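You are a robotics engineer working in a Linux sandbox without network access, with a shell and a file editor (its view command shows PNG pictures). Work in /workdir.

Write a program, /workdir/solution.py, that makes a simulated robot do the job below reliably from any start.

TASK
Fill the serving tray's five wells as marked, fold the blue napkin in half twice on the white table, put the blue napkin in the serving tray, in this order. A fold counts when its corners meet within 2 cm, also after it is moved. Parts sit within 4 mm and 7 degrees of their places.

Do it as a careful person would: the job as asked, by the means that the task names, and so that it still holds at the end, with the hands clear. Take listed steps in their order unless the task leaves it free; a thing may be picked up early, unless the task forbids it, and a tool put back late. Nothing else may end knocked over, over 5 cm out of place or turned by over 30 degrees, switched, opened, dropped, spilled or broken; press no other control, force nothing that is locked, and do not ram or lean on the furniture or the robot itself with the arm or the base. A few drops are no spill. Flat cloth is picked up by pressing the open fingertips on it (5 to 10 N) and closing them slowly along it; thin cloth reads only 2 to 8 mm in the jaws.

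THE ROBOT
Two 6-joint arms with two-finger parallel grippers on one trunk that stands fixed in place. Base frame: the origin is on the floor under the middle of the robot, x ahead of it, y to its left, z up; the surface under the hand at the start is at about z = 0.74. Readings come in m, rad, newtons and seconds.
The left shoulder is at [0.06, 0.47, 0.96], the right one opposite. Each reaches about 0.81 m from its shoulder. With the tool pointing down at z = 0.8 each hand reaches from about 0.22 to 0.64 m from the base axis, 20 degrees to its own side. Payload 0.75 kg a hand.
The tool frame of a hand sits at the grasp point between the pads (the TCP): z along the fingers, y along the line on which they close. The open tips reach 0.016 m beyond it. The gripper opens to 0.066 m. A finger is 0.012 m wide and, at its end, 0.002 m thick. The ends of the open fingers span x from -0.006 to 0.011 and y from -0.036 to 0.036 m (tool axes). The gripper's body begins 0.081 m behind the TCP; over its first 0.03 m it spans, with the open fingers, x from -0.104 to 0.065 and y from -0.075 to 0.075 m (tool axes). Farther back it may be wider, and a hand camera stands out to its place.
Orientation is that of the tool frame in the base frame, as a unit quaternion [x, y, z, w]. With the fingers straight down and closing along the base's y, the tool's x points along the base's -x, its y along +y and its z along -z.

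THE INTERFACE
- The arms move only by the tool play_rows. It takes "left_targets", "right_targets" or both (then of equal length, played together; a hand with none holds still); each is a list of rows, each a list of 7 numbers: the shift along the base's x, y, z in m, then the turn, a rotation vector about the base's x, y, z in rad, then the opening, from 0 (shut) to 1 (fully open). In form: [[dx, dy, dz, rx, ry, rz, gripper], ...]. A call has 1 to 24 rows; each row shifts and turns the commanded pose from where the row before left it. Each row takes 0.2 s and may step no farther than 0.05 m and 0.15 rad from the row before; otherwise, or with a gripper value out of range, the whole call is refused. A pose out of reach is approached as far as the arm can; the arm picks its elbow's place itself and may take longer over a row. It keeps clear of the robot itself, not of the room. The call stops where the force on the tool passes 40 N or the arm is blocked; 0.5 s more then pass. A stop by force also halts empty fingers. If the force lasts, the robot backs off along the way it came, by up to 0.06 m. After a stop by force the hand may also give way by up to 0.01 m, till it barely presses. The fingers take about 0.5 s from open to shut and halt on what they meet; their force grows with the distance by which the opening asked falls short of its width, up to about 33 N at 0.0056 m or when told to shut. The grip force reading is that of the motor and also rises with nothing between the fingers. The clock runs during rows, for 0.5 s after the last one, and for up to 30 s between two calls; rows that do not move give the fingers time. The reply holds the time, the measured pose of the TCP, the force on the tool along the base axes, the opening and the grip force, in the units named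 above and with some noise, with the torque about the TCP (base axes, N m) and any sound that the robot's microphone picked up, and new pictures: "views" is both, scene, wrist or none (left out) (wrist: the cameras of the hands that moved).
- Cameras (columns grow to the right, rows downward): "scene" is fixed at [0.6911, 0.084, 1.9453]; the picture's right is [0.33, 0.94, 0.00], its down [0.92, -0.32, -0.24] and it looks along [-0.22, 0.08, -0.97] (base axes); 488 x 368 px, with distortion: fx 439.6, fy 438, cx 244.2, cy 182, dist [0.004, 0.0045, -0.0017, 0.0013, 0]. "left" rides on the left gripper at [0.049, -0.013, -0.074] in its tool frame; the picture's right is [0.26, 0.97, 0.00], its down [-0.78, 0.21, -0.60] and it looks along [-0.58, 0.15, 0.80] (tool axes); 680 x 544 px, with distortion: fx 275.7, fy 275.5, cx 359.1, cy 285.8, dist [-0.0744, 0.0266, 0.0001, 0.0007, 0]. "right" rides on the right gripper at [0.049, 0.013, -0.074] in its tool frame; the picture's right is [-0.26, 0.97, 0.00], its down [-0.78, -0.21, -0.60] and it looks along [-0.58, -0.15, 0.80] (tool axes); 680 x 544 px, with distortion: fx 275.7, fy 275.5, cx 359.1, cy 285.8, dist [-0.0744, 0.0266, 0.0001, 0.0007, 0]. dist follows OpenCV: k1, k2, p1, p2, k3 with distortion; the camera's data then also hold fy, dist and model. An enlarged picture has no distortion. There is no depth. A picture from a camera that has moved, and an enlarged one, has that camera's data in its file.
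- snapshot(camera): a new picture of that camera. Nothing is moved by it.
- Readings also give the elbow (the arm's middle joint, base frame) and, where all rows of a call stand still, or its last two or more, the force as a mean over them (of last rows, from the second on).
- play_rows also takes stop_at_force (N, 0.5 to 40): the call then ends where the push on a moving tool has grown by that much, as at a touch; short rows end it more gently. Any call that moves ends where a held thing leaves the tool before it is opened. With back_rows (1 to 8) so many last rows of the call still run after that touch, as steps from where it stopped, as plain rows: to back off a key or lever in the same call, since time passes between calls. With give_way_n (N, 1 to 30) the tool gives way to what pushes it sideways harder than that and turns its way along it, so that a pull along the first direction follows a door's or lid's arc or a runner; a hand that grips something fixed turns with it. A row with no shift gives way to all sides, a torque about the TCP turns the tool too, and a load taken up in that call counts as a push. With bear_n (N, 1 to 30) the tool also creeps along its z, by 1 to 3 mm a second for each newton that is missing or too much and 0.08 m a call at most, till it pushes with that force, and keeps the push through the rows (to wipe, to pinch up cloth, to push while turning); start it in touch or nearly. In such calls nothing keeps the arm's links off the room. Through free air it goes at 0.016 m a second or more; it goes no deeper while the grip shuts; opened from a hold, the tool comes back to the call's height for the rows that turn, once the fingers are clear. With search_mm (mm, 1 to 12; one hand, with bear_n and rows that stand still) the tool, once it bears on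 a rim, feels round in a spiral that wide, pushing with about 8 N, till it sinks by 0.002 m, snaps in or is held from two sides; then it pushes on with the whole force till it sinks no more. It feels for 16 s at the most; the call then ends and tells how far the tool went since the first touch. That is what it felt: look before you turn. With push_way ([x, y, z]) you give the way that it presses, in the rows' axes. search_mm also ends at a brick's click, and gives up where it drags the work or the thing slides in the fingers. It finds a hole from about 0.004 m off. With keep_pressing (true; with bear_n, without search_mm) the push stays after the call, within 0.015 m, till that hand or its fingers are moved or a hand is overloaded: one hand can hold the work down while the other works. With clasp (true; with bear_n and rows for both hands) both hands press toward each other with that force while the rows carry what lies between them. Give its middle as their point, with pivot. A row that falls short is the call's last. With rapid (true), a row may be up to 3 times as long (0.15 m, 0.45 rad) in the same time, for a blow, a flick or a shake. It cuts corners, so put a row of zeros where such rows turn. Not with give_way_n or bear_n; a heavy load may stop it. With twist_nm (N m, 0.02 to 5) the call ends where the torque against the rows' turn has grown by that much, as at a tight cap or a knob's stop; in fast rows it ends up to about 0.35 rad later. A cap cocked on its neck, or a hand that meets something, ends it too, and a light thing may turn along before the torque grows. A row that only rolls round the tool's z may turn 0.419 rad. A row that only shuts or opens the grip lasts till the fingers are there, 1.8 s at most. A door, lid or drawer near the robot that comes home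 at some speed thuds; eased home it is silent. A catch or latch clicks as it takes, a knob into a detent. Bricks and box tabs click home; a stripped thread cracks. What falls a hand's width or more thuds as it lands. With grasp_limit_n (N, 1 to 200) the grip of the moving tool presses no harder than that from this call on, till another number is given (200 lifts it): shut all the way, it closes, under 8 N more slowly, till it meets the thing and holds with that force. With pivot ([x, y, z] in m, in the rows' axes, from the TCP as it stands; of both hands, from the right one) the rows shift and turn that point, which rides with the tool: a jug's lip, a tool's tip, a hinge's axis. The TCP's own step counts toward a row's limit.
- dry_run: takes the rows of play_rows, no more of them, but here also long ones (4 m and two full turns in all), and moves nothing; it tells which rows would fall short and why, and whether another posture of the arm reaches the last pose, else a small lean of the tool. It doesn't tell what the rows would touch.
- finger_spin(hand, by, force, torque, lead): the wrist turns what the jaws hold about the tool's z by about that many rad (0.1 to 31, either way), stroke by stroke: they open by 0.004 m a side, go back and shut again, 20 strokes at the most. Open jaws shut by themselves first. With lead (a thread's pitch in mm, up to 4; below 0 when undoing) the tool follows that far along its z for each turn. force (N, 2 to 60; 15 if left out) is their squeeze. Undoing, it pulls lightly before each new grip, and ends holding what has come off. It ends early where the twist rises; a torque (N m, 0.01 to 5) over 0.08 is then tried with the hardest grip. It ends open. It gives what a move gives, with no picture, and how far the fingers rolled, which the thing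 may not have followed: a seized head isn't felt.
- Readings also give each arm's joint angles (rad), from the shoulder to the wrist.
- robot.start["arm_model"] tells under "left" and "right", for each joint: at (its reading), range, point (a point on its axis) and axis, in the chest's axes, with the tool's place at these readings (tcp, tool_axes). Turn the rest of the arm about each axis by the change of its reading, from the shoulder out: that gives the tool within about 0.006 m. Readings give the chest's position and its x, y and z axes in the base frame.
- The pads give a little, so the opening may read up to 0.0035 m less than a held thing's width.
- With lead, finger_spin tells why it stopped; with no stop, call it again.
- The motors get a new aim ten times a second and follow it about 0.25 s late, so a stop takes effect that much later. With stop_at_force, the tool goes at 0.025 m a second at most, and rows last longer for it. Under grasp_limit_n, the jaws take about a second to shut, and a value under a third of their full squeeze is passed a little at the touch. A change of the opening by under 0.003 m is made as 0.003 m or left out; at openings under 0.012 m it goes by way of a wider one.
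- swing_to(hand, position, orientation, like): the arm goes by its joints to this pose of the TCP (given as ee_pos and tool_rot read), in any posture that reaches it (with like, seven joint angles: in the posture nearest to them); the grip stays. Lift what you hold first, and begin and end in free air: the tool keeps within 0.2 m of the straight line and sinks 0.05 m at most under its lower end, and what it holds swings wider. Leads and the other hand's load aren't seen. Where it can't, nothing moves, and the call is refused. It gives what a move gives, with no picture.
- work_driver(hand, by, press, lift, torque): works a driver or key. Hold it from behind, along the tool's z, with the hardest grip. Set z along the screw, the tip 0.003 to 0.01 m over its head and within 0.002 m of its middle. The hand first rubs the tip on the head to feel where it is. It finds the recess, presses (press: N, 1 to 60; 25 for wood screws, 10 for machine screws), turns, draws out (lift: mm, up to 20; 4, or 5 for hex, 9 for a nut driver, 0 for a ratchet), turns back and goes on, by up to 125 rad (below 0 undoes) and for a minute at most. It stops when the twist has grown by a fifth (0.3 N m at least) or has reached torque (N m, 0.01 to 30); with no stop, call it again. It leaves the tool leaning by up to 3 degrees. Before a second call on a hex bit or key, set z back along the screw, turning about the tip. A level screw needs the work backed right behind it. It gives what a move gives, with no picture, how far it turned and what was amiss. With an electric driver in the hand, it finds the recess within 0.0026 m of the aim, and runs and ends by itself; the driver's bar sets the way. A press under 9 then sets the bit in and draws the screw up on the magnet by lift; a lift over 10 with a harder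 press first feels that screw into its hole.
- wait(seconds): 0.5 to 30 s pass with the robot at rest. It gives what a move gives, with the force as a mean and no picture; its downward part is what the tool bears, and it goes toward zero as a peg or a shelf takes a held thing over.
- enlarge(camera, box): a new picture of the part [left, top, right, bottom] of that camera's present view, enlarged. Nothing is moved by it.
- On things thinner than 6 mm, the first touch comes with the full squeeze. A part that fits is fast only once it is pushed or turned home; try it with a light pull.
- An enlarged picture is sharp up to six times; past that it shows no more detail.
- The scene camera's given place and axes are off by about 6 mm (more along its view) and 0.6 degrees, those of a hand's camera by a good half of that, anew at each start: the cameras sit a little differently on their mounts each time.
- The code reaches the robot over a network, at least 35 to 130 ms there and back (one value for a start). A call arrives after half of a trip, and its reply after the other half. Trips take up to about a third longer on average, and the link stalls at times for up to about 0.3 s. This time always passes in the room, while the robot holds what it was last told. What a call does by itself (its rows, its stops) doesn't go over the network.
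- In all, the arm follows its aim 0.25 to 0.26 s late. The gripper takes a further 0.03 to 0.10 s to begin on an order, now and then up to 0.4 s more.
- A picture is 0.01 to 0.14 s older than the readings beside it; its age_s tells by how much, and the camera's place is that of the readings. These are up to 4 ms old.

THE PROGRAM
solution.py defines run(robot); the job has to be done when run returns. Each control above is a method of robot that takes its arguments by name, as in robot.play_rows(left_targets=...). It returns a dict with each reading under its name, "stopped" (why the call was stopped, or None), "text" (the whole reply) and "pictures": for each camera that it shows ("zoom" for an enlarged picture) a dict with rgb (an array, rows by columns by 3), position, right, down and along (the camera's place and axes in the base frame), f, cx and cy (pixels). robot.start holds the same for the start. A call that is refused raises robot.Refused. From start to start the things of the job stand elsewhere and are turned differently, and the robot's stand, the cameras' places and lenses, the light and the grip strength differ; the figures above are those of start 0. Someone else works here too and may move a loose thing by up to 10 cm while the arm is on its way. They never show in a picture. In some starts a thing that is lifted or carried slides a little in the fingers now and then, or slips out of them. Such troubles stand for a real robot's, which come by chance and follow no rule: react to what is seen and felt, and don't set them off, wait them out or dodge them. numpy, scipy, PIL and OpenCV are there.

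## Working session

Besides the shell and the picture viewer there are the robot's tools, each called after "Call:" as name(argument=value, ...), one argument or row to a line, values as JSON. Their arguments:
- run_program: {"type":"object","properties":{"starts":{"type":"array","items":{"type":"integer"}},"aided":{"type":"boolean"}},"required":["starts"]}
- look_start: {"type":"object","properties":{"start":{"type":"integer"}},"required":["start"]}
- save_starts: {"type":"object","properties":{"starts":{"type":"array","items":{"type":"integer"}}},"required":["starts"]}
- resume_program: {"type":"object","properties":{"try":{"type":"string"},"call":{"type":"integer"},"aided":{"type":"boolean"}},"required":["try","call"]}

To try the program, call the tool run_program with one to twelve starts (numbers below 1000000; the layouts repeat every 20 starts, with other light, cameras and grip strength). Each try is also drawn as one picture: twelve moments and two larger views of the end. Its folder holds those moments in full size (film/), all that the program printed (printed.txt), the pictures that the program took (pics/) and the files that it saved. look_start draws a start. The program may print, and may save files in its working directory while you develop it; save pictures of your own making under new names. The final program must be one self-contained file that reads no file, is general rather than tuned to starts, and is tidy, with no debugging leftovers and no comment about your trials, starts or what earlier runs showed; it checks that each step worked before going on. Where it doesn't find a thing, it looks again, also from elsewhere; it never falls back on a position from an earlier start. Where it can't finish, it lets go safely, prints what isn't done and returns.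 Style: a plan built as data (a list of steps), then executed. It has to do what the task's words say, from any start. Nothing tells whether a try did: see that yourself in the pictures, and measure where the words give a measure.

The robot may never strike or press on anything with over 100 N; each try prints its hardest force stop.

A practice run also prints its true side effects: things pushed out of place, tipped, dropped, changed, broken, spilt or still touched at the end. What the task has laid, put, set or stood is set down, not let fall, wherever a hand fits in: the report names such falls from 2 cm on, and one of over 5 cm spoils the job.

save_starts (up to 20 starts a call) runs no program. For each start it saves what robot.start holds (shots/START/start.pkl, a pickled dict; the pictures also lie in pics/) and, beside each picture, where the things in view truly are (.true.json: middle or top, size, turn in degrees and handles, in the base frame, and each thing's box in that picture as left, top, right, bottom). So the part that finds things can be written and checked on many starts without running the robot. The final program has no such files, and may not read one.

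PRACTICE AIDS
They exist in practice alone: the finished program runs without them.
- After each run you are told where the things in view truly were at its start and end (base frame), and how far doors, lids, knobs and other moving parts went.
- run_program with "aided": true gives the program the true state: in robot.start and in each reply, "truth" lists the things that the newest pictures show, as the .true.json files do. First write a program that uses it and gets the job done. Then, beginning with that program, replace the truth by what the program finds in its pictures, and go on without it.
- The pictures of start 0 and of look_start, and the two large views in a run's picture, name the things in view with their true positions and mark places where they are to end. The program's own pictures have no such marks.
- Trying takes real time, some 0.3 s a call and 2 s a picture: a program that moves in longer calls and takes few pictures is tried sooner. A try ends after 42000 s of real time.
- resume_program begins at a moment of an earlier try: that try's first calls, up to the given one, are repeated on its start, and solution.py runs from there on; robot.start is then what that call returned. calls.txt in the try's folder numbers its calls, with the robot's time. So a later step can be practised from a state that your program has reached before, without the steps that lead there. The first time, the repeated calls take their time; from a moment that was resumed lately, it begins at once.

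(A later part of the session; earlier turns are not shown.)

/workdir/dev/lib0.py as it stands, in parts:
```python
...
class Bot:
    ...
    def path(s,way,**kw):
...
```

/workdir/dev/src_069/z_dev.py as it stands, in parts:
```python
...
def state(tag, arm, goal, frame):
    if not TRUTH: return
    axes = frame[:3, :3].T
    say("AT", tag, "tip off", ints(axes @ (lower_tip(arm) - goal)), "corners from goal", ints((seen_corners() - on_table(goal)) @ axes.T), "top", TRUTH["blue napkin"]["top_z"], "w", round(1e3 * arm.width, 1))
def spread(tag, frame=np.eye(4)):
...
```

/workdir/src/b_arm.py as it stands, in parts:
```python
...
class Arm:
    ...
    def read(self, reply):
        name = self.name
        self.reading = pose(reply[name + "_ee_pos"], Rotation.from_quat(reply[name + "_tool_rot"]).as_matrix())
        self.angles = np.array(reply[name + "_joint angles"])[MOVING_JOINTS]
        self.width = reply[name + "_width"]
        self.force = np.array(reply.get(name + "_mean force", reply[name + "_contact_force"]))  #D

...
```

View /workdir/runs/070_start279/film.png

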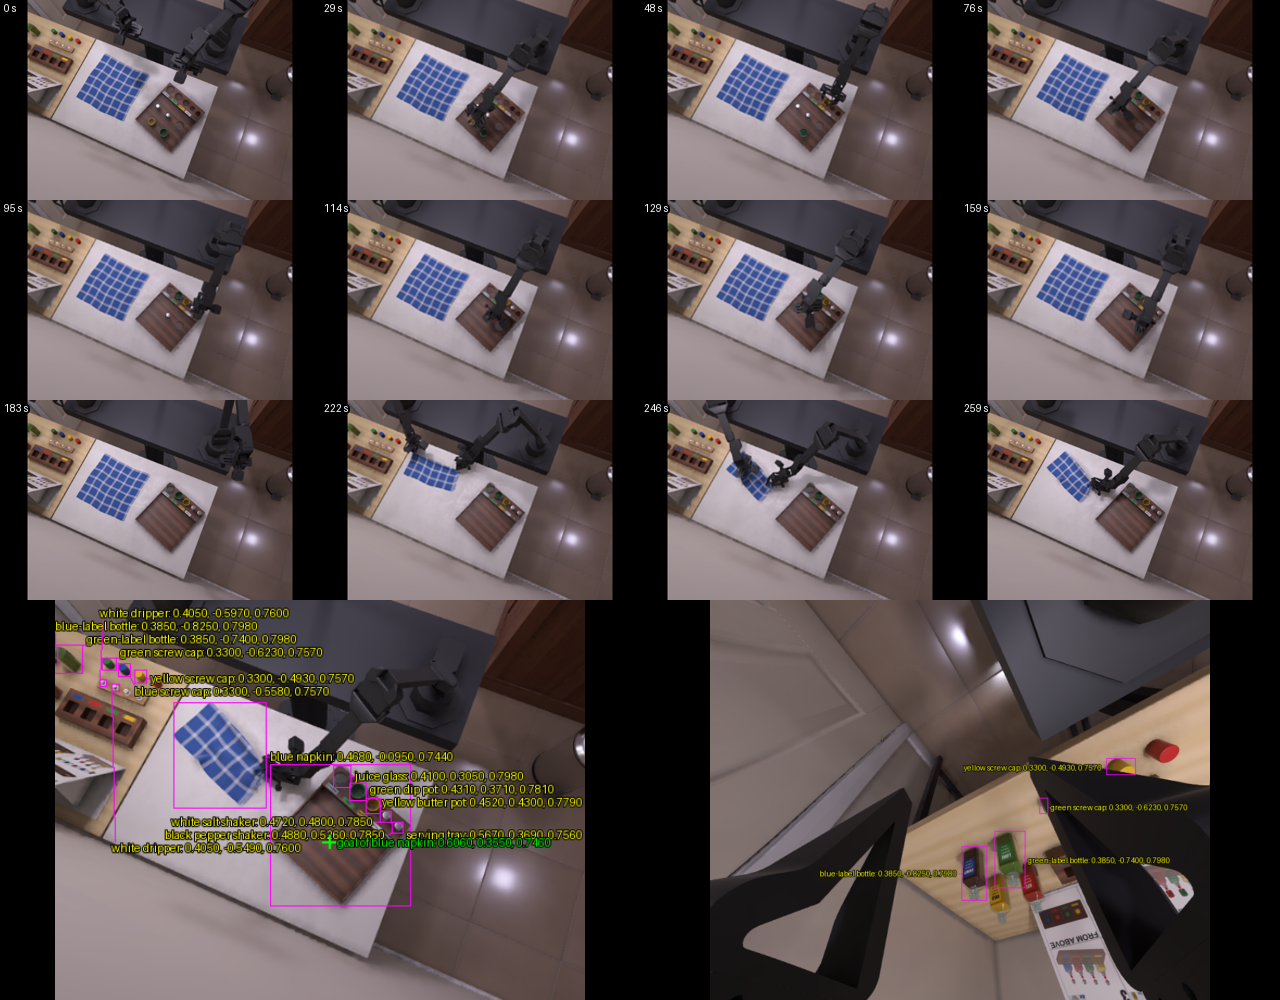

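```bash
cd /workdir && for s in 276 509 278 271 505 272 277 501; do echo "=== $s"; grep -E "^AT (slid|shut|seen|drawn|laid)|held|yaw|test lift|closed (right|left)|SPREAD (fold1|left off|before|END)|NAPKIN (opened|closed)|stack" runs/070_start$s/log.txt | sed -n '/SPREAD fold1/,$p' | sed -e 's/ d03 d12.*//' -e 's/corners from goal//' | cut -c1-150; done
```

```text
=== 276
SPREAD fold1 369 [[1, 367, 1], [1, 3, 1], [-1, -3, 1], [-11, 362, 2]] at [511, -286] top 0.762 0.49
AT slid tip off [1, 1, 1]  [[50, 30, 2], [46, -334, 1], [45, -339, 1], [39, 25, 3]] top 0.763 w 55.1
AT shut tip off [0, -4, 7]  [[47, 27, 22], [46, -334, 1], [45, -339, 1], [38, 20, 24]] top 0.769 w 1.7
    held [44, 30, -12]
AT seen tip off [-44, -29, 11]  [[3, 1, 22], [4, -361, 1], [2, -365, 1], [-6, -6, 23]] top 0.768 w 2.0
    closed right [-3.  16.3  4.5] [ 1.2 -1.3  1.6] WIDTH 1.7
    NAPKIN closed [[524, 82, 761], [512, -266, 741], [510, -270, 741], [515, 75, 763]] 0.768 0.48
    test lift 1.7
AT drawn tip off [-55, 219, 189]  [[-4, 246, 200], [1, 5, 1], [0, 0, 1], [-14, 241, 202]] top 0.945 w 1.7
    yaw 3.85294948319077 -0.14170217612452454
AT laid tip off [-45, 34, 14]  [[2, 63, 21], [3, -1, 1], [2, -6, 1], [-8, 50, 33]] top 0.778 w 1.7
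    NAPKIN opened [[543, 2, 759], [549, -62, 741], [548, -67, 741], [535, -13, 773]] 0.781 0.25
    NAPKIN opened [[538, 3, 750], [550, -60, 741], [549, -65, 741], [536, -14, 768]] 0.779 0.25
SPREAD left off 26 [[10, -22, 1], [1, 2, 1], [-1, -2, 1], [-4, -21, 1]] at [537, -67] top 0.771 0.26
SPREAD before carry 26 [[12, -21, 1], [1, 3, 1], [-1, -3, 1], [-3, -21, 1]] at [537, -67] top 0.771 0.26
    stack [439, -12] [188, 187] 9.833580442418269
    closed left [2.8 1.6 3.6] [-0.2 -0.3 -0.6] WIDTH 3.3
    NAPKIN closed [[560, -85, 741], [547, -70, 741], [547, -74, 741], [544, -90, 741]] 0.772 0.24
    NAPKIN opened [[583, 298, 747], [568, 298, 747], [566, 298, 748], [562, 286, 748]] 0.782 0.25
SPREAD END 25 [[16, 0, 7], [1, 0, 7], [-1, 0, 8], [-5, -12, 8]] at [556, 298] top 0.782 0.25
=== 509
SPREAD fold1 369 [[5, 368, 1], [1, 1, 1], [-1, -1, 1], [-13, 365, 2]] at [510, -341] top 0.758 0.52
AT slid tip off [0, 0, 1]  [[55, 24, 3], [45, -337, 1], [43, -340, 1], [41, 22, 5]] top 0.762 w 55.3
AT shut tip off [-1, 1, 2]  [[53, 27, 8], [45, -337, 1], [43, -340, 1], [38, 24, 13]] top 0.761 w 2.2
    held [45, 26, -7]
AT seen tip off [-46, -25, 6]  [[8, 1, 8], [4, -364, 1], [2, -367, 1], [-7, -3, 13]] top 0.762 w 2.2
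    closed right [-1.1 14.3  4.1] [ 1.1 -1.2  1.2] WIDTH 3.6
    NAPKIN closed [[528, 43, 747], [518, -309, 741], [516, -311, 741], [515, 38, 755]] 0.762 0.49
    test lift 3.1
AT drawn tip off [-33, 220, 186]  [[8, 254, 170], [1, 2, 1], [-1, -1, 1], [7, 241, 189]] top 0.942 w 2.1
    yaw 9.4849597463634 1.2082194092037695
AT laid tip off [-47, 34, 16]  [[-34, 79, 4], [7, 8, 1], [6, 6, 1], [-6, 39, 35]] top 0.778 w 2.1
    NAPKIN opened [[494, 5, 744], [549, -57, 741], [548, -60, 741], [531, -31, 776]] 0.784 0.25
    NAPKIN opened [[522, 0, 747], [549, -57, 741], [548, -60, 741], [529, -23, 768]] 0.782 0.25
SPREAD left off 30 [[8, -16, 1], [1, 1, 1], [-1, -1, 1], [-6, -28, 1]] at [528, -76] top 0.761 0.27
SPREAD before carry 30 [[11, -15, 1], [1, 2, 1], [-1, -2, 1], [-2, -29, 1]] at [528, -76] top 0.761 0.27
    stack [417, -41] [188, 191] 20.89777314307066
    closed left [ 2.7 -0.8  4.6] [-0.3 -0.4 -0. ] WIDTH 9.7
    NAPKIN closed [[561, -91, 741], [552, -76, 741], [551, -78, 741], [549, -105, 741]] 0.759 0.26
    NAPKIN opened [[489, 254, 747], [475, 248, 747], [473, 248, 747], [461, 233, 747]] 0.766 0.27
SPREAD END 35 [[15, 6, 7], [1, 0, 7], [-1, 0, 7], [-13, -15, 7]] at [453, 234] top 0.765 0.27
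=== 278
SPREAD fold1 371 [[4, 368, 1], [1, 2, 1], [-1, -2, 1], [-9, 364, 2]] at [536, -303] top 0.759 0.52
AT slid tip off [0, 0, 1]  [[52, 31, 5], [47, -335, 1], [45, -338, 1], [40, 26, 6]] top 0.764 w 54.9
AT shut tip off [0, -3, 5]  [[52, 30, 17], [47, -334, 1], [45, -338, 1], [41, 25, 17]] top 0.766 w 2.1
    held [47, 32, -10]
AT seen tip off [-47, -31, 9]  [[4, 2, 16], [2, -362, 1], [1, -366, 1], [-7, -4, 16]] top 0.766 w 2.2
    closed right [ 0.1 15.   3.7] [ 0.9 -0.4  1.1] WIDTH 2.9
    NAPKIN closed [[521, 70, 754], [512, -283, 741], [511, -287, 741], [511, 62, 755]] 0.766 0.49
    test lift 2.9
AT drawn tip off [-38, 217, 187]  [[9, 255, 179], [1, 4, 1], [0, 0, 1], [6, 240, 192]] top 0.941 w 1.9
    yaw 11.09814054196411 1.1538765522694632
AT laid tip off [-49, 32, 16]  [[-11, 75, 6], [1, 6, 1], [0, 3, 1], [-7, 45, 35]] top 0.775 w 1.9
    NAPKIN opened [[525, 5, 746], [549, -61, 741], [549, -64, 741], [534, -24, 775]] 0.775 0.25
    NAPKIN opened [[537, -47, 788], [552, -60, 741], [552, -64, 741], [547, -77, 741]] 0.788 0.26
SPREAD left off 18 [[5, -13, 1], [0, 2, 1], [0, -2, 1], [-8, -14, 1]] at [564, -65] top 0.761 0.26
SPREAD before carry 18 [[7, -12, 1], [0, 2, 1], [0, -2, 1], [-5, -15, 1]] at [564, -65] top 0.761 0.26
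    stack [455, -15] [186, 182] 16.69924219988548
    closed left [4.7 1.5 2.9] [-0.1 -0.3 -0.1] WIDTH 9.6
    NAPKIN closed [[561, -91, 741], [553, -77, 741], [553, -80, 741], [548, -94, 741]] 0.766 0.25
    NAPKIN opened [[517, 231, 747], [506, 230, 747], [505, 229, 747], [494, 223, 749]] 0.768 0.27
SPREAD END 25 [[12, 2, 7], [1, 1, 7], [-1, -1, 7], [-12, -7, 9]] at [515, 229] top 0.768 0.27
=== 271
SPREAD fold1 368 [[2, 366, 1], [1, 2, 1], [-1, -2, 1], [-11, 362, 2]] at [520, -285] top 0.758 0.51
AT slid tip off [-1, -1, 0]  [[48, 30, 3], [45, -335, 1], [43, -339, 1], [36, 24, 4]] top 0.763 w 55.5
AT shut tip off [-1, -1, 4]  [[45, 27, 21], [46, -334, 1], [43, -338, 1], [35, 20, 23]] top 0.767 w 1.8
    held [44, 29, -9]
AT seen tip off [-44, -28, 8]  [[2, -1, 20], [3, -361, 1], [1, -365, 1], [-8, -8, 23]] top 0.766 w 2.1
    closed right [-4.2 16.8  3.6] [ 1.2 -0.6  1.3] WIDTH 2.4
    NAPKIN closed [[515, 85, 758], [510, -265, 741], [508, -269, 741], [506, 77, 762]] 0.765 0.49
    test lift 2.1
AT drawn tip off [-56, 225, 186]  [[-8, 248, 196], [1, 3, 1], [0, -1, 1], [-18, 239, 203]] top 0.945 w 1.8
    yaw 6.64630451972356 1.420451051380286
AT laid tip off [-44, 36, 14]  [[2, 60, 28], [3, 3, 1], [1, -1, 1], [-8, 50, 33]] top 0.773 w 1.8
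    NAPKIN opened [[544, -15, 768], [552, -72, 741], [550, -76, 741], [536, -26, 773]] 0.773 0.26
    NAPKIN opened [[554, -80, 742], [552, -72, 741], [550, -76, 741], [546, -80, 742]] 0.767 0.26
SPREAD left off 10 [[2, -6, 2], [1, 2, 1], [-1, -2, 1], [-6, -5, 2]] at [547, -78] top 0.767 0.26
SPREAD before carry 10 [[3, -6, 2], [1, 2, 1], [-1, -2, 1], [-5, -6, 2]] at [547, -78] top 0.767 0.26
    stack [449, -3] [185, 176] 8.777824442031056
    closed left [3.  2.8 5.1] [-0.1 -0.1 -0.3] WIDTH 7.8
    NAPKIN closed [[554, -91, 743], [552, -86, 741], [550, -90, 741], [545, -93, 743]] 0.767 0.25
    NAPKIN opened [[655, 286, 749], [647, 271, 747], [645, 270, 747], [647, 288, 749]] 0.769 0.27
SPREAD END 19 [[9, 16, 9], [1, 1, 7], [-1, -1, 7], [1, 18, 9]] at [641, 269] top 0.769 0.27
=== 505
SPREAD fold1 366 [[2, 365, 1], [1, 1, 1], [-1, -1, 1], [-12, 360, 2]] at [521, -266] top 0.758 0.52
AT slid tip off [0, 0, 0]  [[49, 29, 4], [44, -332, 1], [43, -335, 1], [35, 23, 5]] top 0.762 w 55.5
AT shut tip off [0, -1, 4]  [[46, 28, 16], [44, -332, 1], [43, -335, 1], [34, 21, 20]] top 0.766 w 1.9
    held [45, 30, -10]
AT seen tip off [-44, -28, 9]  [[2, 2, 14], [0, -358, 1], [-1, -362, 1], [-9, -6, 19]] top 0.765 w 1.9
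    closed right [-1.5 14.7 -0.3] [ 1.6 -1.   1.3] WIDTH 1.9
    NAPKIN closed [[523, 84, 752], [508, -268, 741], [507, -271, 741], [512, 75, 759]] 0.765 0.49
    test lift 1.9
AT drawn tip off [-56, 224, 186]  [[-17, 258, 182], [0, 4, 1], [-1, 0, 1], [-20, 244, 198]] top 0.943 w 1.9
    yaw 2.926313741384465 0.9783788796149391
AT laid tip off [-45, 34, 13]  [[2, 62, 22], [1, 3, 1], [0, -1, 1], [-10, 47, 34]] top 0.774 w 1.9
    NAPKIN opened [[542, -22, 762], [544, -81, 741], [543, -85, 741], [531, -38, 774]] 0.774 0.26
    NAPKIN opened [[547, -88, 742], [544, -81, 741], [543, -85, 741], [536, -89, 743]] 0.767 0.26
SPREAD left off 11 [[3, -5, 2], [1, 2, 1], [-1, -2, 1], [-8, -6, 3]] at [541, -67] top 0.767 0.26
SPREAD before carry 11 [[4, -5, 2], [0, 2, 1], [0, -2, 1], [-7, -6, 3]] at [541, -67] top 0.767 0.26
    stack [449, 16] [184, 177] 4.114908937176713
    closed left [2.4 2.7 0.6] [-0.1 -0.4 -0.4] WIDTH 9.5
    NAPKIN closed [[545, -98, 742], [541, -94, 741], [541, -98, 741], [533, -99, 743]] 0.766 0.25
    NAPKIN opened [[590, 279, 748], [577, 269, 747], [576, 267, 747], [578, 281, 749]] 0.77 0.27
SPREAD END 18 [[13, 11, 8], [0, 1, 7], [0, -1, 7], [1, 13, 9]] at [570, 284] top 0.77 0.27
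=== 272
SPREAD fold1 369 [[5, 367, 1], [1, 1, 1], [-1, -1, 1], [-7, 364, 2]] at [514, -279] top 0.759 0.52
AT slid tip off [0, -1, 0]  [[48, 32, 3], [44, -334, 1], [42, -337, 1], [36, 27, 5]] top 0.763 w 55.1
AT shut tip off [-3, 1, 3]  [[44, 29, 21], [45, -333, 1], [44, -336, 1], [34, 23, 22]] top 0.766 w 2.0
    held [44, 29, -8]
AT seen tip off [-44, -28, 7]  [[2, 1, 20], [1, -361, 1], [0, -364, 1], [-7, -6, 22]] top 0.765 w 2.0
    closed right [-1.  14.   3.5] [ 1.3 -1.3  1.2] WIDTH 2.3
    NAPKIN closed [[511, 76, 758], [511, -274, 741], [509, -278, 741], [503, 69, 761]] 0.765 0.49
    test lift 2.3
AT drawn tip off [-53, 221, 188]  [[-6, 247, 197], [1, 4, 1], [-1, 1, 1], [-13, 237, 205]] top 0.947 w 2.0
    yaw 7.227958923577195 1.916361031997793
AT laid tip off [-45, 36, 14]  [[2, 61, 27], [5, 5, 1], [4, 1, 1], [-8, 53, 34]] top 0.774 w 2.0
    NAPKIN opened [[540, -7, 767], [550, -62, 741], [550, -66, 741], [531, -16, 774]] 0.776 0.27
    NAPKIN opened [[551, -66, 743], [550, -62, 741], [550, -66, 741], [542, -68, 742]] 0.765 0.27
SPREAD left off 10 [[1, -2, 3], [0, 2, 1], [0, -2, 1], [-9, -3, 2]] at [542, -53] top 0.765 0.27
SPREAD before carry 10 [[1, -2, 3], [0, 2, 1], [0, -2, 1], [-8, -4, 2]] at [542, -53] top 0.765 0.27
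    stack [439, 12] [188, 187] 13.627023111213743
    closed left [ 1.2 -1.3  4.7] [-0.4 -0.2 -0.5] WIDTH 5.3
    NAPKIN closed [[555, -74, 743], [552, -72, 741], [552, -75, 741], [545, -76, 742]] 0.763 0.25
    NAPKIN opened [[530, 273, 749], [528, 268, 747], [527, 266, 747], [520, 272, 748]] 0.771 0.26
SPREAD END 10 [[3, 6, 9], [1, 1, 7], [-1, -1, 7], [-8, 5, 8]] at [520, 280] top 0.771 0.26
=== 277
SPREAD fold1 369 [[3, 367, 1], [1, 2, 1], [-1, -2, 1], [-14, 364, 2]] at [518, -320] top 0.758 0.51
AT slid tip off [0, -1, 1]  [[49, 30, 5], [45, -336, 1], [45, -340, 1], [36, 25, 6]] top 0.764 w 54.6
AT shut tip off [0, -1, 5]  [[48, 26, 22], [45, -336, 1], [45, -339, 1], [36, 20, 23]] top 0.767 w 2.2
    held [44, 28, -10]
AT seen tip off [-44, -27, 9]  [[2, 0, 20], [2, -362, 1], [2, -366, 1], [-8, -7, 22]] top 0.767 w 2.2
    closed right [-1.5 15.2  4.5] [ 1.4 -1.1  1.2] WIDTH 3.1
    NAPKIN closed [[515, 61, 757], [509, -290, 741], [508, -294, 741], [505, 52, 762]] 0.766 0.5
    test lift 1.7
AT drawn tip off [-61, 228, 188]  [[-12, 255, 194], [0, 4, 1], [0, 0, 1], [-22, 245, 204]] top 0.944 w 2.0
    yaw 4.259437069652582 1.1490673393246604
AT laid tip off [-45, 34, 13]  [[3, 57, 27], [0, 3, 1], [0, 0, 1], [-10, 48, 33]] top 0.775 w 2.0
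    NAPKIN opened [[548, -26, 767], [549, -78, 741], [549, -82, 741], [537, -34, 773]] 0.773 0.26
    NAPKIN opened [[554, -89, 741], [549, -78, 741], [549, -81, 741], [544, -90, 742]] 0.767 0.26
SPREAD left off 13 [[4, -10, 1], [0, 2, 1], [0, -2, 1], [-6, -10, 2]] at [544, -93] top 0.767 0.26
SPREAD before carry 13 [[5, -10, 1], [0, 2, 1], [0, -2, 1], [-5, -11, 2]] at [544, -93] top 0.767 0.26
    stack [451, -17] [186, 183] 3.5517325193524805
    closed left [4. 2. 4.] [-0.5 -0.6 -0.5] WIDTH 9.8
    NAPKIN closed [[549, -104, 741], [544, -93, 741], [544, -97, 741], [538, -105, 742]] 0.767 0.25
    NAPKIN opened [[664, 233, 748], [661, 233, 747], [659, 233, 747], [653, 233, 748]] 0.77 0.26
SPREAD END 11 [[4, 0, 8], [1, 0, 7], [-1, 0, 7], [-7, 0, 8]] at [656, 222] top 0.771 0.26
=== 501
SPREAD fold1 371 [[2, 368, 1], [0, 3, 1], [0, -3, 1], [-7, 363, 2]] at [540, -269] top 0.762 0.52
AT slid tip off [-2, 0, -1]  [[45, 32, 3], [42, -333, 1], [44, -339, 1], [37, 27, 4]] top 0.764 w 54.5
AT shut tip off [1, -2, 5]  [[44, 29, 21], [42, -333, 1], [44, -339, 1], [37, 23, 21]] top 0.768 w 1.9
    held [44, 30, -10]
AT seen tip off [-44, -29, 9]  [[-2, 1, 20], [-1, -361, 1], [1, -367, 1], [-9, -5, 21]] top 0.768 w 1.9
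    closed right [-3.6 14.   4.4] [ 1.2 -1.4  1.2] WIDTH 2.3
    NAPKIN closed [[522, 82, 759], [515, -267, 741], [516, -273, 741], [515, 75, 761]] 0.768 0.5
    test lift 2.3
AT drawn tip off [-54, 216, 189]  [[-11, 247, 195], [-4, 5, 1], [-3, 0, 1], [-16, 236, 203]] top 0.946 w 1.9
    yaw 6.425668906824193 0.4430767449953287
AT laid tip off [-45, 33, 15]  [[-3, 60, 28], [-1, 6, 1], [0, 0, 2], [-10, 49, 36]] top 0.776 w 1.9
    NAPKIN opened [[551, -5, 767], [559, -58, 741], [561, -64, 742], [546, -17, 775]] 0.775 0.26
    NAPKIN opened [[564, -72, 742], [559, -58, 741], [561, -64, 742], [557, -72, 742]] 0.764 0.26
SPREAD left off 15 [[3, -12, 2], [-1, 3, 1], [1, -3, 2], [-4, -11, 2]] at [573, -47] top 0.764 0.26
SPREAD before carry 15 [[4, -11, 2], [-1, 3, 1], [1, -3, 2], [-3, -11, 2]] at [573, -47] top 0.764 0.26
    stack [474, 19] [187, 181] 9.07475325581902
    closed left [3.1 0.7 2.1] [-0.5 -0.6 -0.1] WIDTH 10.4
    NAPKIN closed [[566, -84, 742], [560, -71, 741], [563, -77, 742], [558, -85, 742]] 0.764 0.25
    NAPKIN opened [[525, 297, 749], [522, 299, 747], [523, 297, 748], [516, 299, 749]] 0.77 0.26
SPREAD END 9 [[3, -1, 9], [0, 1, 7], [0, -1, 8], [-7, 1, 9]] at [539, 316] top 0.77 0.26
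```

```bash
cd /workdir && for f in dev/e1[0-9].py dev/e2[0-9].py; do echo "$f: $(wc -l < $f) $(grep -E '^def ' $f | sed 's/def //; s/(.*//' | tr '\n' ' ')"; done; ls runs | wc -l; ls runs | grep -v _start | head -20; ls; cat dev/paths.py | head -30
```

```text
dev/e10.py: 11 trial 
dev/e11.py: 15 trial 
dev/e12.py: 13 trial 
dev/e13.py: 12 trial 
dev/e14.py: 20 trial 
dev/e15.py: 12 run trial 
dev/e16.py: 36 move_test trial 
dev/e17.py: 13 trial 
dev/e18.py: 15 trial 
dev/e19.py: 37 rel trial 
dev/e20.py: 33 trial 
dev/e21.py: 12 trial 
dev/e22.py: 5 nip_trial trial 
dev/e23.py: 1 trial 
dev/e24.py: 34 knock ptruth trial 
dev/e25.py: 1 trial 
dev/e26.py: 1 trial 
dev/e27.py: 1 trial 
dev/e28.py: 60 look_corner fold_again trial 
dev/e29.py: 63 look_corner fold_again trial 
572
__pycache__
dev
pics
runs
shots
solution.py
src
start0
P.update({
'U':[[(145,150,-11,0),(56,66,0,9)],[(30,42,-1,8)],[(4,20,-4,4),(-2,14,-5,4)]],
'W':[[(145,148,-11,-2),(60,62,0,10)],[(33,38,-2,9)],[(6,19,-8,5),(-2,14,-10,4)]],
'X':[[(145,148,-11,-8),(60,62,-2,-1)],[(33,38,-5,0)],[(6,19,-10,2),(-2,14,-12,2)]],
})
P['M']=[[(145,152,-11,-4),(55,67,0,6)],[(29,43,-1.5,8)],[(3,21,-4,8),(-2,14,-5,9)]]
```

```bash
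cd /workdir && cat > dev/t102.py <<'E'
import re,glob,ast,sys,os,numpy as np
rows=[]
for d in sorted(glob.glob('/workdir/runs/*_start*')):
    run=d.split('/')[-1][:3]
    if not run.isdigit() or int(run)<int(sys.argv[1]) or not os.path.exists(d+'/log.txt'): continue
    t=open(d+'/log.txt').read()
    def at(tag):
        m=re.findall(r'AT '+tag+r' tip off (\[.*?\]) corners from goal (\[\[.*?\]\])',t)
        return (np.array(ast.literal_eval(m[-1][0])),np.array(ast.literal_eval(m[-1][1]))) if m else None
    def sp(tag):
        m=re.findall(r'SPREAD '+tag+r' (\d+) (\[\[.*?\]\])',t)
        return (int(m[-1][0]),np.array(ast.literal_eval(m[-1][1]))) if m else None
    r,sh,dr,la=at('round'),at('shut'),at('drawn'),at('laid')
    if not (r and sh and dr): continue
    rest,end=sp('left off'),sp('END')
    rows.append((r[1][3][0]-r[0][0],f"{d.split('/')[-1].replace('_start',' ')} round c0 {r[1][0][:2]-r[0][:2]} c3 {r[1][3][:2]-r[0][:2]} shut z {sh[1][0][2]:2d} {sh[1][3][2]:2d} drawn dz {dr[1][0][2]-dr[0][2]:3d} {dr[1][3][2]-dr[0][2]:3d} laid z {la[1][0][2] if la else -1:2d} rest {rest[0] if rest else '-'} {rest[1][[0,3],1] if rest else ''} END {end[0] if end else '-'}"))
for r in sorted(rows): print(r[1])
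E
python3 dev/t102.py 54
```

```text
057 226 round c0 [54 25] c3 [30 22] shut z 10 20 drawn dz -12  15 laid z 24 rest 20 [-3 -7] END 20
057 219 round c0 [52 15] c3 [34 25] shut z  7 22 drawn dz  -5  18 laid z 12 rest 29 [ 9 -8] END 38
068 255 round c0 [49 26] c3 [34 21] shut z 19 21 drawn dz   9  16 laid z 26 rest 12 [-3 -4] END 10
057 214 round c0 [49 30] c3 [35 29] shut z 17 19 drawn dz   4   8 laid z 26 rest 11 [ 1 -2] END 95
067 245 round c0 [12 40] c3 [35 26] shut z 37 20 drawn dz  26  11 laid z 43 rest 72 [ 43 -25] END 39
054 120 round c0 [51 28] c3 [36 24] shut z 22 25 drawn dz  10  15 laid z 22 rest 15 [ -7 -12] END -
058 235 round c0 [51 29] c3 [36 24] shut z 23 25 drawn dz  14  20 laid z 30 rest 17 [ -9 -12] END 12
059 236 round c0 [47 26] c3 [36 23] shut z 23 24 drawn dz  10  16 laid z 30 rest 10 [ 0 -4] END 31
059 254 round c0 [50 29] c3 [36 24] shut z 17 18 drawn dz   4   8 laid z 27 rest 12 [ 1 -1] END 18
059 287 round c0 [50 28] c3 [36 23] shut z 17 19 drawn dz   5  11 laid z 16 rest 14 [-8 -9] END 8
067 241 round c0 [18 39] c3 [36 23] shut z 39 23 drawn dz  26  13 laid z 41 rest 55 [-38 -21] END 37
067 249 round c0 [16 40] c3 [36 26] shut z 37 22 drawn dz  27  10 laid z 37 rest 46 [-30 -16] END 32
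067 250 round c0 [47 31] c3 [36 26] shut z 20 21 drawn dz   9  15 laid z 23 rest 14 [ -9 -11] END 13
070 270 round c0 [50 28] c3 [36 24] shut z 20 23 drawn dz   4  16 laid z 24 rest 12 [-6 -8] END 12
056 204 round c0 [53 32] c3 [37 28] shut z 16 19 drawn dz  -6   9 laid z 10 rest 16 [ -8 -11] END 15
059 227 round c0 [43 30] c3 [37 24] shut z 23 24 drawn dz  12  15 laid z 25 rest 8 [-4 -5] END 8
067 246 round c0 [54 29] c3 [37 26] shut z 13 24 drawn dz   7  19 laid z 22 rest 14 [-3 -5] END 14
068 265 round c0 [49 28] c3 [37 25] shut z 19 23 drawn dz   7  13 laid z 25 rest 13 [-6 -9] END 13
070 275 round c0 [48 28] c3 [37 23] shut z 23 24 drawn dz  10  16 laid z 26 rest 11 [-6 -6] END 8
070 505 round c0 [50 29] c3 [37 23] shut z 16 20 drawn dz  -4  12 laid z 22 rest 11 [-5 -6] END 18
054 123 round c0 [51 27] c3 [38 23] shut z 25 26 drawn dz  14  16 laid z 27 rest 13 [-2 -5] END 12
054 133 round c0 [49 30] c3 [38 25] shut z 21 23 drawn dz  11  15 laid z 25 rest 12 [-2 -3] END 11
054 134 round c0 [47 29] c3 [38 24] shut z 22 26 drawn dz   9  16 laid z 22 rest 13 [-8 -9] END 11
054 147 round c0 [42 35] c3 [38 25] shut z 19 18 drawn dz  13  18 laid z 14 rest 49 [-28 -37] END -
056 205 round c0 [52 28] c3 [38 24] shut z 16 17 drawn dz  -8   5 laid z 12 rest 17 [-11 -11] END 21
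056 206 round c0 [44 38] c3 [38 25] shut z 20 18 drawn dz  14  12 laid z 20 rest 39 [-32 -29] END 35
056 207 round c0 [54 28] c3 [38 26] shut z 15 23 drawn dz   8  19 laid z 18 rest 14 [-6 -8] END 13
056 209 round c0 [49 29] c3 [38 25] shut z 22 23 drawn dz   8  15 laid z 24 rest 11 [ 1 -1] END 21
057 212 round c0 [50 29] c3 [38 24] shut z 22 23 drawn dz  10  16 laid z 26 rest 13 [-7 -9] END 8
057 216 round c0 [54 30] c3 [38 28] shut z 16 28 drawn dz  -5  18 laid z 15 rest 103 [ 16 -12] END -
058 229 round c0 [50 28] c3 [38 24] shut z 22 22 drawn dz   7  14 laid z 25 rest 13 [ -8 -10] END 11
058 232 round c0 [50 30] c3 [38 26] shut z 21 24 drawn dz   9  15 laid z 27 rest 12 [-1 -3] END 16
058 233 round c0 [46 30] c3 [38 23] shut z 21 21 drawn dz   6  14 laid z 21 rest 28 [-24 -24] END 11
058 239 round c0 [46 30] c3 [38 25] shut z 23 25 drawn dz  11  17 laid z 28 rest 7 [-3 -3] END 8
059 247 round c0 [49 27] c3 [38 23] shut z 20 23 drawn dz   5  13 laid z 21 rest 11 [ 1 -2] END -
059 307 round c0 [50 30] c3 [38 27] shut z 18 18 drawn dz   9  12 laid z 18 rest 16 [ -9 -11] END 18
067 240 round c0 [49 28] c3 [38 24] shut z 21 23 drawn dz  11  17 laid z 27 rest 9 [-3 -4] END 11
067 243 round c0 [16 36] c3 [38 22] shut z 39 27 drawn dz  26  18 laid z 41 rest 57 [-43 -23] END 52
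067 244 round c0 [49 31] c3 [38 26] shut z 21 21 drawn dz  10  13 laid z 14 rest 14 [-8 -9] END 13
068 252 round c0 [51 29] c3 [38 25] shut z 15 19 drawn dz  -4  11 laid z 22 rest 13 [-4 -7] END 12
068 257 round c0 [49 29] c3 [38 24] shut z 22 24 drawn dz  10  14 laid z 27 rest 16 [-12 -13] END 11
068 258 round c0 [53 29] c3 [38 25] shut z 18 20 drawn dz  -6   8 laid z 10 rest 15 [-10 -12] END 14
068 259 round c0 [48 29] c3 [38 24] shut z 23 24 drawn dz  11  16 laid z 23 rest 13 [-10 -10] END 9
068 260 round c0 [51 29] c3 [38 24] shut z 23 23 drawn dz  11  17 laid z 24 rest 10 [-7 -7] END 12
070 272 round c0 [49 30] c3 [38 26] shut z 21 22 drawn dz   9  17 laid z 27 rest 10 [-2 -3] END 10
054 122 round c0 [49 29] c3 [39 25] shut z 22 23 drawn dz  11  15 laid z 32 rest 12 [-7 -8] END 14
054 127 round c0 [49 29] c3 [39 25] shut z 22 23 drawn dz  14  15 laid z 25 rest 10 [-3 -5] END 10
054 136 round c0 [49 30] c3 [39 27] shut z 24 25 drawn dz  10  15 laid z 25 rest 13 [ -7 -11] END 13
056 200 round c0 [51 28] c3 [39 23] shut z 16 16 drawn dz  -4   6 laid z 13 rest 14 [-10 -11] END 11
056 208 round c0 [48 28] c3 [39 24] shut z 20 22 drawn dz   8  14 laid z 10 rest 21 [-17 -20] END 29
056 211 round c0 [50 29] c3 [39 23] shut z 18 22 drawn dz   5  17 laid z 23 rest 11 [-4 -6] END 9
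057 217 round c0 [51 28] c3 [39 24] shut z 20 21 drawn dz   7  10 laid z 11 rest 17 [ -6 -10] END 12
057 220 round c0 [52 27] c3 [39 22] shut z 23 23 drawn dz  10  16 laid z 31 rest 16 [-12 -12] END 9
057 221 round c0 [47 29] c3 [39 24] shut z 23 23 drawn dz  10  15 laid z 29 rest 9 [-1 -4] END 21
057 222 round c0 [48 30] c3 [39 24] shut z 20 23 drawn dz  10  16 laid z 20 rest 18 [-15 -14] END 9
058 227 round c0 [50 29] c3 [39 25] shut z 22 24 drawn dz  11  15 laid z 27 rest 12 [-1 -4] END 17
059 81 round c0 [48 28] c3 [39 23] shut z 19 22 drawn dz   4  13 laid z 28 rest 18 [-13 -16] END 19
067 242 round c0 [50 29] c3 [39 23] shut z 23 24 drawn dz  10  16 laid z 21 rest 35 [-28 -29] END 19
068 261 round c0 [48 33] c3 [39 27] shut z 19 23 drawn dz   6  16 laid z 22 rest 13 [-8 -9] END 9
070 271 round c0 [50 27] c3 [39 23] shut z 21 23 drawn dz  10  17 laid z 28 rest 10 [-6 -5] END 19
070 277 round c0 [51 29] c3 [39 25] shut z 22 23 drawn dz   6  16 laid z 27 rest 13 [-10 -10] END 11
070 501 round c0 [47 31] c3 [39 26] shut z 21 21 drawn dz   6  14 laid z 28 rest 15 [-12 -11] END 9
054 154 round c0 [52 30] c3 [40 25] shut z 19 20 drawn dz   1   5 laid z 17 rest 10 [-1 -3] END 12
056 201 round c0 [49 30] c3 [40 25] shut z 24 23 drawn dz   9  14 laid z 28 rest 11 [-3 -6] END 11
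056 202 round c0 [49 29] c3 [40 24] shut z 22 23 drawn dz  10  17 laid z 18 rest 17 [-10 -12] END 13
056 203 round c0 [50 28] c3 [40 24] shut z 22 23 drawn dz  14  17 laid z 28 rest 11 [-2 -5] END 14
056 210 round c0 [49 33] c3 [40 27] shut z 22 21 drawn dz  11  15 laid z 29 rest 14 [-6 -8] END 14
058 228 round c0 [47 33] c3 [40 26] shut z 22 22 drawn dz  11  15 laid z 19 rest 18 [-14 -13] END 9
058 230 round c0 [50 32] c3 [40 26] shut z 21 22 drawn dz   7  14 laid z 22 rest 12 [-4 -8] END 12
058 231 round c0 [50 29] c3 [40 24] shut z 24 24 drawn dz  12  17 laid z 29 rest 12 [-6 -8] END 10
058 236 round c0 [52 28] c3 [40 25] shut z 20 23 drawn dz   8  15 laid z 23 rest 15 [-7 -9] END 30
058 238 round c0 [52 32] c3 [40 27] shut z 18 19 drawn dz  -9   7 laid z  9 rest 14 [-9 -9] END 18
059 274 round c0 [51 27] c3 [40 22] shut z 16 19 drawn dz   6  10 laid z 21 rest 11 [-5 -6] END 13
059 327 round c0 [51 30] c3 [40 25] shut z 20 20 drawn dz   6   9 laid z 26 rest 17 [-11 -12] END 34
059 347 round c0 [52 30] c3 [40 26] shut z 17 19 drawn dz  -4   7 laid z 17 rest 15 [-10 -12] END 12
067 253 round c0 [18 36] c3 [40 22] shut z 38 23 drawn dz  25  13 laid z 39 rest 58 [-44 -27] END 37
068 256 round c0 [51 28] c3 [40 26] shut z 20 23 drawn dz  12  16 laid z 23 rest 13 [ -8 -11] END 10
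068 262 round c0 [52 26] c3 [40 24] shut z 18 22 drawn dz   7  17 laid z 25 rest 15 [ -9 -13] END 12
070 273 round c0 [51 29] c3 [40 25] shut z 21 21 drawn dz   8  14 laid z 28 rest 14 [ -9 -10] END 13
054 125 round c0 [50 32] c3 [41 26] shut z 19 19 drawn dz  11  14 laid z 21 rest 22 [-15 -19] END 16
054 130 round c0 [52 32] c3 [41 27] shut z 23 23 drawn dz  11  17 laid z 27 rest 13 [ -7 -10] END 14
054 131 round c0 [52 27] c3 [41 24] shut z 17 18 drawn dz  -3   7 laid z 12 rest 12 [-4 -7] END 12
057 213 round c0 [48 31] c3 [41 25] shut z 22 21 drawn dz  11  15 laid z 31 rest 27 [-23 -25] END 13
059 267 round c0 [52 29] c3 [41 26] shut z 17 19 drawn dz  -2   9 laid z 24 rest 9 [-4 -5] END 15
059 4 round c0 [51 29] c3 [41 24] shut z 17 17 drawn dz   2   8 laid z 18 rest 11 [-4 -6] END 12
067 248 round c0 [15 38] c3 [41 24] shut z 37 22 drawn dz  27  16 laid z 38 rest 59 [-43 -24] END 48
067 251 round c0 [19 39] c3 [41 24] shut z 36 23 drawn dz  27  16 laid z 34 rest 43 [-24 -13] END 41
068 266 round c0 [52 29] c3 [41 23] shut z 18 19 drawn dz   8  13 laid z 23 rest 10 [-3 -4] END 10
070 276 round c0 [52 31] c3 [41 27] shut z 22 24 drawn dz  11  13 laid z 21 rest 26 [-22 -21] END 25
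070 278 round c0 [53 32] c3 [41 27] shut z 17 17 drawn dz  -8   5 laid z  6 rest 18 [-13 -14] END 25
070 509 round c0 [56 24] c3 [42 22] shut z  8 13 drawn dz -16   3 laid z  4 rest 30 [-16 -28] END 35
068 263 round c0 [56 22] c3 [43 19] shut z  9 14 drawn dz -17   2 laid z 18 rest 14 [ -8 -10] END 10
058 234 round c0 [57 31] c3 [45 26] shut z 17 17 drawn dz -12   2 laid z  5 rest 13 [-4 -6] END 10
057 218 round c0 [104   2] c3 [91  5] shut z  1  3 drawn dz -59 -43 laid z 10 rest 11 [-2 -7] END 13
```

```bash
cd /workdir && cat > dev/t103.py <<'E'
import re,glob,ast,sys,os,numpy as np
rows=[]
for d in sorted(glob.glob('/workdir/runs/*_start*')):
    run=d.split('/')[-1][:3]
    if not run.isdigit() or int(run)<int(sys.argv[1]) or not os.path.exists(d+'/log.txt'): continue
    t=open(d+'/log.txt').read()
    if 'STEP lay the' not in t or 'JOB' in t: continue
    t=t[t.rfind('STEP lay the'):]
    S=re.findall(r'SPREAD (before carry|towing|END) (\d+) (\[\[.*?\]\])',t)
    if len(S)!=6: continue
    C=[np.array(ast.literal_eval(s[2])) for s in S]
    if int(S[0][1])>22: continue
    w=re.findall(r'closed left (\[.*?\]).*WIDTH (\S+)',t)[-1]
    st=re.findall(r'stack \[.*?\] (\[.*?\]) (\S{1,4})',t)[-1]
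    f=lambda c:f"{c[0][0]:3d},{c[0][1]:3d} {c[3][0]:3d},{c[3][1]:3d}"
    rows.append((int(S[-1][1]),f"{d.split('/')[-1].replace('_start',' '):7s} w{w[1]:>4} {st[0]} {st[1]:>4} |"+'|'.join(f(c) for c in C)+f" ={S[-1][1]}"))
rows.sort()
print(len(rows))
for r in rows[:40:4]+rows[-24:]: print(r[1])
E
python3 dev/t103.py 54
```

```text
73
057 212 w11.2 [187, 185] 17.4 |  5, -6  -5,-10|  5, -4  -4, -7|  4, -3  -5, -5|  4, -7  -5, -6|  5,  3  -4,  4|  5,  3  -4,  4 =8
070 275 w10.2 [188, 183] 6.51 |  5, -6  -6, -7|  2, -7  -8, -4|  3, -7  -8, -4|  5, -1  -5,  0|  4,  2  -5,  3|  3,  2  -5,  4 =8
058 228 w11.1 [186, 183] 17.9 |  1,-14  -6,-14|  0, -9  -6,-10| -2, -7  -8, -7| -2,  0  -9,  1| -2, -2  -9,  1| -2, -2  -9,  1 =9
054 127 w10.2 [186, 186] 7.72 | -3,  3   7,  4|  5, -3  -6, -5|  5,  0  -5, -1|  7,  4  -4,  3|  7,  2  -3,  3| -7, -2   3, -3 =10
068 263 w 9.1 [184, 181] 8.35 |  7, -8  -3,-11|  4, -9  -8, -7|  4, -8  -7, -8|  3,  0  -6, -2|  3,  1  -6, -4|  3,  0  -7, -4 =10
054 134 w10.5 [187, 181] 14.7 | -2,  8   7,  8|  4, -5  -5, -5|  1,  2  -8,  1|  2,  5  -9,  2| -1,  4 -10,  1| -1, -4  10, -3 =11
067 240 w 8.4 [185, 183] 7.30 |  6, -2  -4, -5|  5, -4  -4, -1|  9,  1  -2,  2|  5,  5  -4,  5|  5,  7  -5,  7|  5,  7  -4,  6 =11
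054 131 w10.6 [187, 178] 18.8 | -7,  5   5,  6|  6, -4  -6, -2|  8, -2  -3,  1|  7,  7  -6,  6|  6,  8  -5,  6| -7, -7   5, -6 =12
058 235 w10.7 [186, 183] 21.8 |  4, -8  -7,-13| -1, -7 -12, -3|  1, -4 -10,  0|  0,  3 -11,  3|  0,  5 -11,  4|  0,  4 -11,  4 =12
068 260 w 7.5 [186, 180] 6.92 |  6, -6  -4, -7|  8, -3  -3,  2|  8,  0  -3,  2|  8,  5  -2,  7|  8,  9  -2,  9|  8,  8  -2,  9 =12
054 130 w10.9 [187, 183] 17.4 | -7,  9   3, 10|  8, -8  -6, -6|  7, -8  -5, -4|  9,  0  -4,  0|  8,  1  -5,  1| -9, -4   5, -1 =14
056 203 w 7.6 [191, 185] 8.74 |  3, -2  -7, -6|  6,  0  -4,  1|  6,  0  -5,  1|  8, 10  -2,  8|  6, 13  -5, 10|  6, 12  -3,  9 =14
056 210 w 8.4 [189, 182] 22.6 |  0, -6  -9, -9|  1, -1  -8,  3|  2,  1  -6,  4|  5,  8  -5, 10|  5, 10  -4, 12|  3,  9  -6, 11 =14
067 246 w10.4 [187, 185] 3.62 |  6, -3  -9, -6|  7, -1  -8, -5|  7, -1  -8, -4|  8, -3  -7, -5|  8,  3  -7,  2|  8,  2  -7,  2 =14
068 258 w11.1 [187, 182] 11.3 |  9,-10  -5,-13|  9, -9  -4,-13|  8,-10  -6,-12|  8, -3  -6, -2|  9, -3  -5,  2| 10, -1  -5,  3 =14
056 204 w11.0 [188, 183] 14.2 | 10, -7  -5,-11| 12, -3  -3, -8| 12, -1  -3, -4| 11, -4  -4, -6| 11,  4  -4,  3| 11,  4  -4,  2 =15
059 267 w10.6 [188, 184] 6.15 |  8, -4  -2, -6|  9, -1  -1, -5|  7,  1  -5, -1|  9,  7  -4,  3| 10,  4  -3,  3| 11,  6  -3,  3 =15
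054 125 w10.4 [187, 186] 10.7 | -5, 16   8, 18|  7,-12  -6,-14|  4,-12  -9,-13|  8, -3  -8,  0|  7, -1  -8, -1| -8, -3   8,  2 =16
058 232 w10.5 [188, 186] 6.29 | 10, -1  -2, -4| 11,  1   0, -3| 12,  0   1, -2| 12,  0  -1, -3| 13,  6   0,  5| 14,  6   1,  5 =16
058 227 w10.8 [188, 184] 7.30 |  7,  0  -4, -5|  9,  3  -2, -2|  9,  6  -4,  4| 11, 11  -1,  8| 13, 10   2, 11| 13, 10   2, 11 =17
058 238 w 9.9 [187, 181] 12.0 | 11, -8  -1, -9| 11, -4  -1, -7| 10, -5  -1, -6| 14,  3  -3,  1| 15,  2  -4,  3| 16,  3  -3,  3 =18
059 254 w10.6 [187, 182] 9.21 |  9,  2  -3, -1| 10, -3  -3, -1| 14,  6   1,  6| 16,  9   5,  8| 13, 12   1, 12| 13, 12   1, 12 =18
059 307 w10.0 [189, 182] 12.2 | 14, -8   2,-11| 15, -5   3, -9| 14,  3  -3, -1| 14,  9  -5,  0| 15,  5  -5,  2| 15,  6  -4,  3 =18
070 505 w 9.5 [184, 177] 4.11 |  4, -5  -7, -6|  5, -1  -7, -1|  5, -1  -8,  0|  9,  4  -2,  5| 13, 11   1, 13| 13, 11   1, 13 =18
059 81  w10.7 [187, 181] 20.9 | 12,-12   1,-16|  9,-11  -1,-13|  8,-12  -3,-12| 13,  3  -5, -1| 13,  2  -5, -1| 13,  2  -5,  0 =19
070 271 w 7.8 [185, 176] 8.77 |  3, -6  -5, -6|  7,  4  -2,  5|  6,  3  -2,  6| 10, 12   1, 14|  9, 17   1, 18|  9, 16   1, 18 =19
057 226 w10.5 [189, 182] 5.00 |  7, -3 -12, -7|  8, -2 -11, -7|  8, -2 -12, -7| 10, -4 -11, -4| 10,  4 -10,  0| 10,  3 -10,  0 =20
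056 205 w10.3 [189, 185] 16.6 | 12,-10  -2,-12| 10, -8  -5, -9|  9,-10  -7, -8| 12, -1  -6,  0| 13,  3  -6,  3| 15,  5  -6,  3 =21
056 209 w 6.9 [187, 189] 14.6 |  5,  1  -5, -1|  6,  7  -4,  1|  8, 10  -2,  6| 15, 11   3,  9| 15, 17   3, 16| 15, 15   3, 15 =21
057 221 w 8.1 [189, 184] 13.0 |  4, -1  -5, -4|  5,  5  -4,  2|  6,  4  -3,  3| 11, 11   1, 11| 14, 13   5, 15| 14, 13   5, 14 =21
070 278 w 9.6 [186, 182] 16.6 |  7,-12  -5,-15|  8, -8  -5,-15|  7, -7  -7,-13| 10,  3 -12, -9| 12,  3 -12, -7| 12,  2 -12, -7 =25
056 208 w 8.8 [187, 187] 11.3 | 10,-16  -1,-20| 13, -1  -1,-19| 13, -2  -3,-19| 16,  4  -6, -9| 16,  5  -8,-12| 16,  5  -7,-13 =29
058 236 w11.6 [190, 181] 21.2 | 11, -6   0,-10|  8, -8  -4, -8|  8, -8  -4, -8|  8,  1  -4,  0|-23, -7  -9, -2|-29,  0  -5,  0 =30
057 214 w 7.4 [191, 181] 17.1 |  6,  2  -5, -3| 10,  6  -1,  5| 13, 15   1, 13| 11, 76   6, 12| -2, 95   1, 16| -2, 94   1, 16 =95
```

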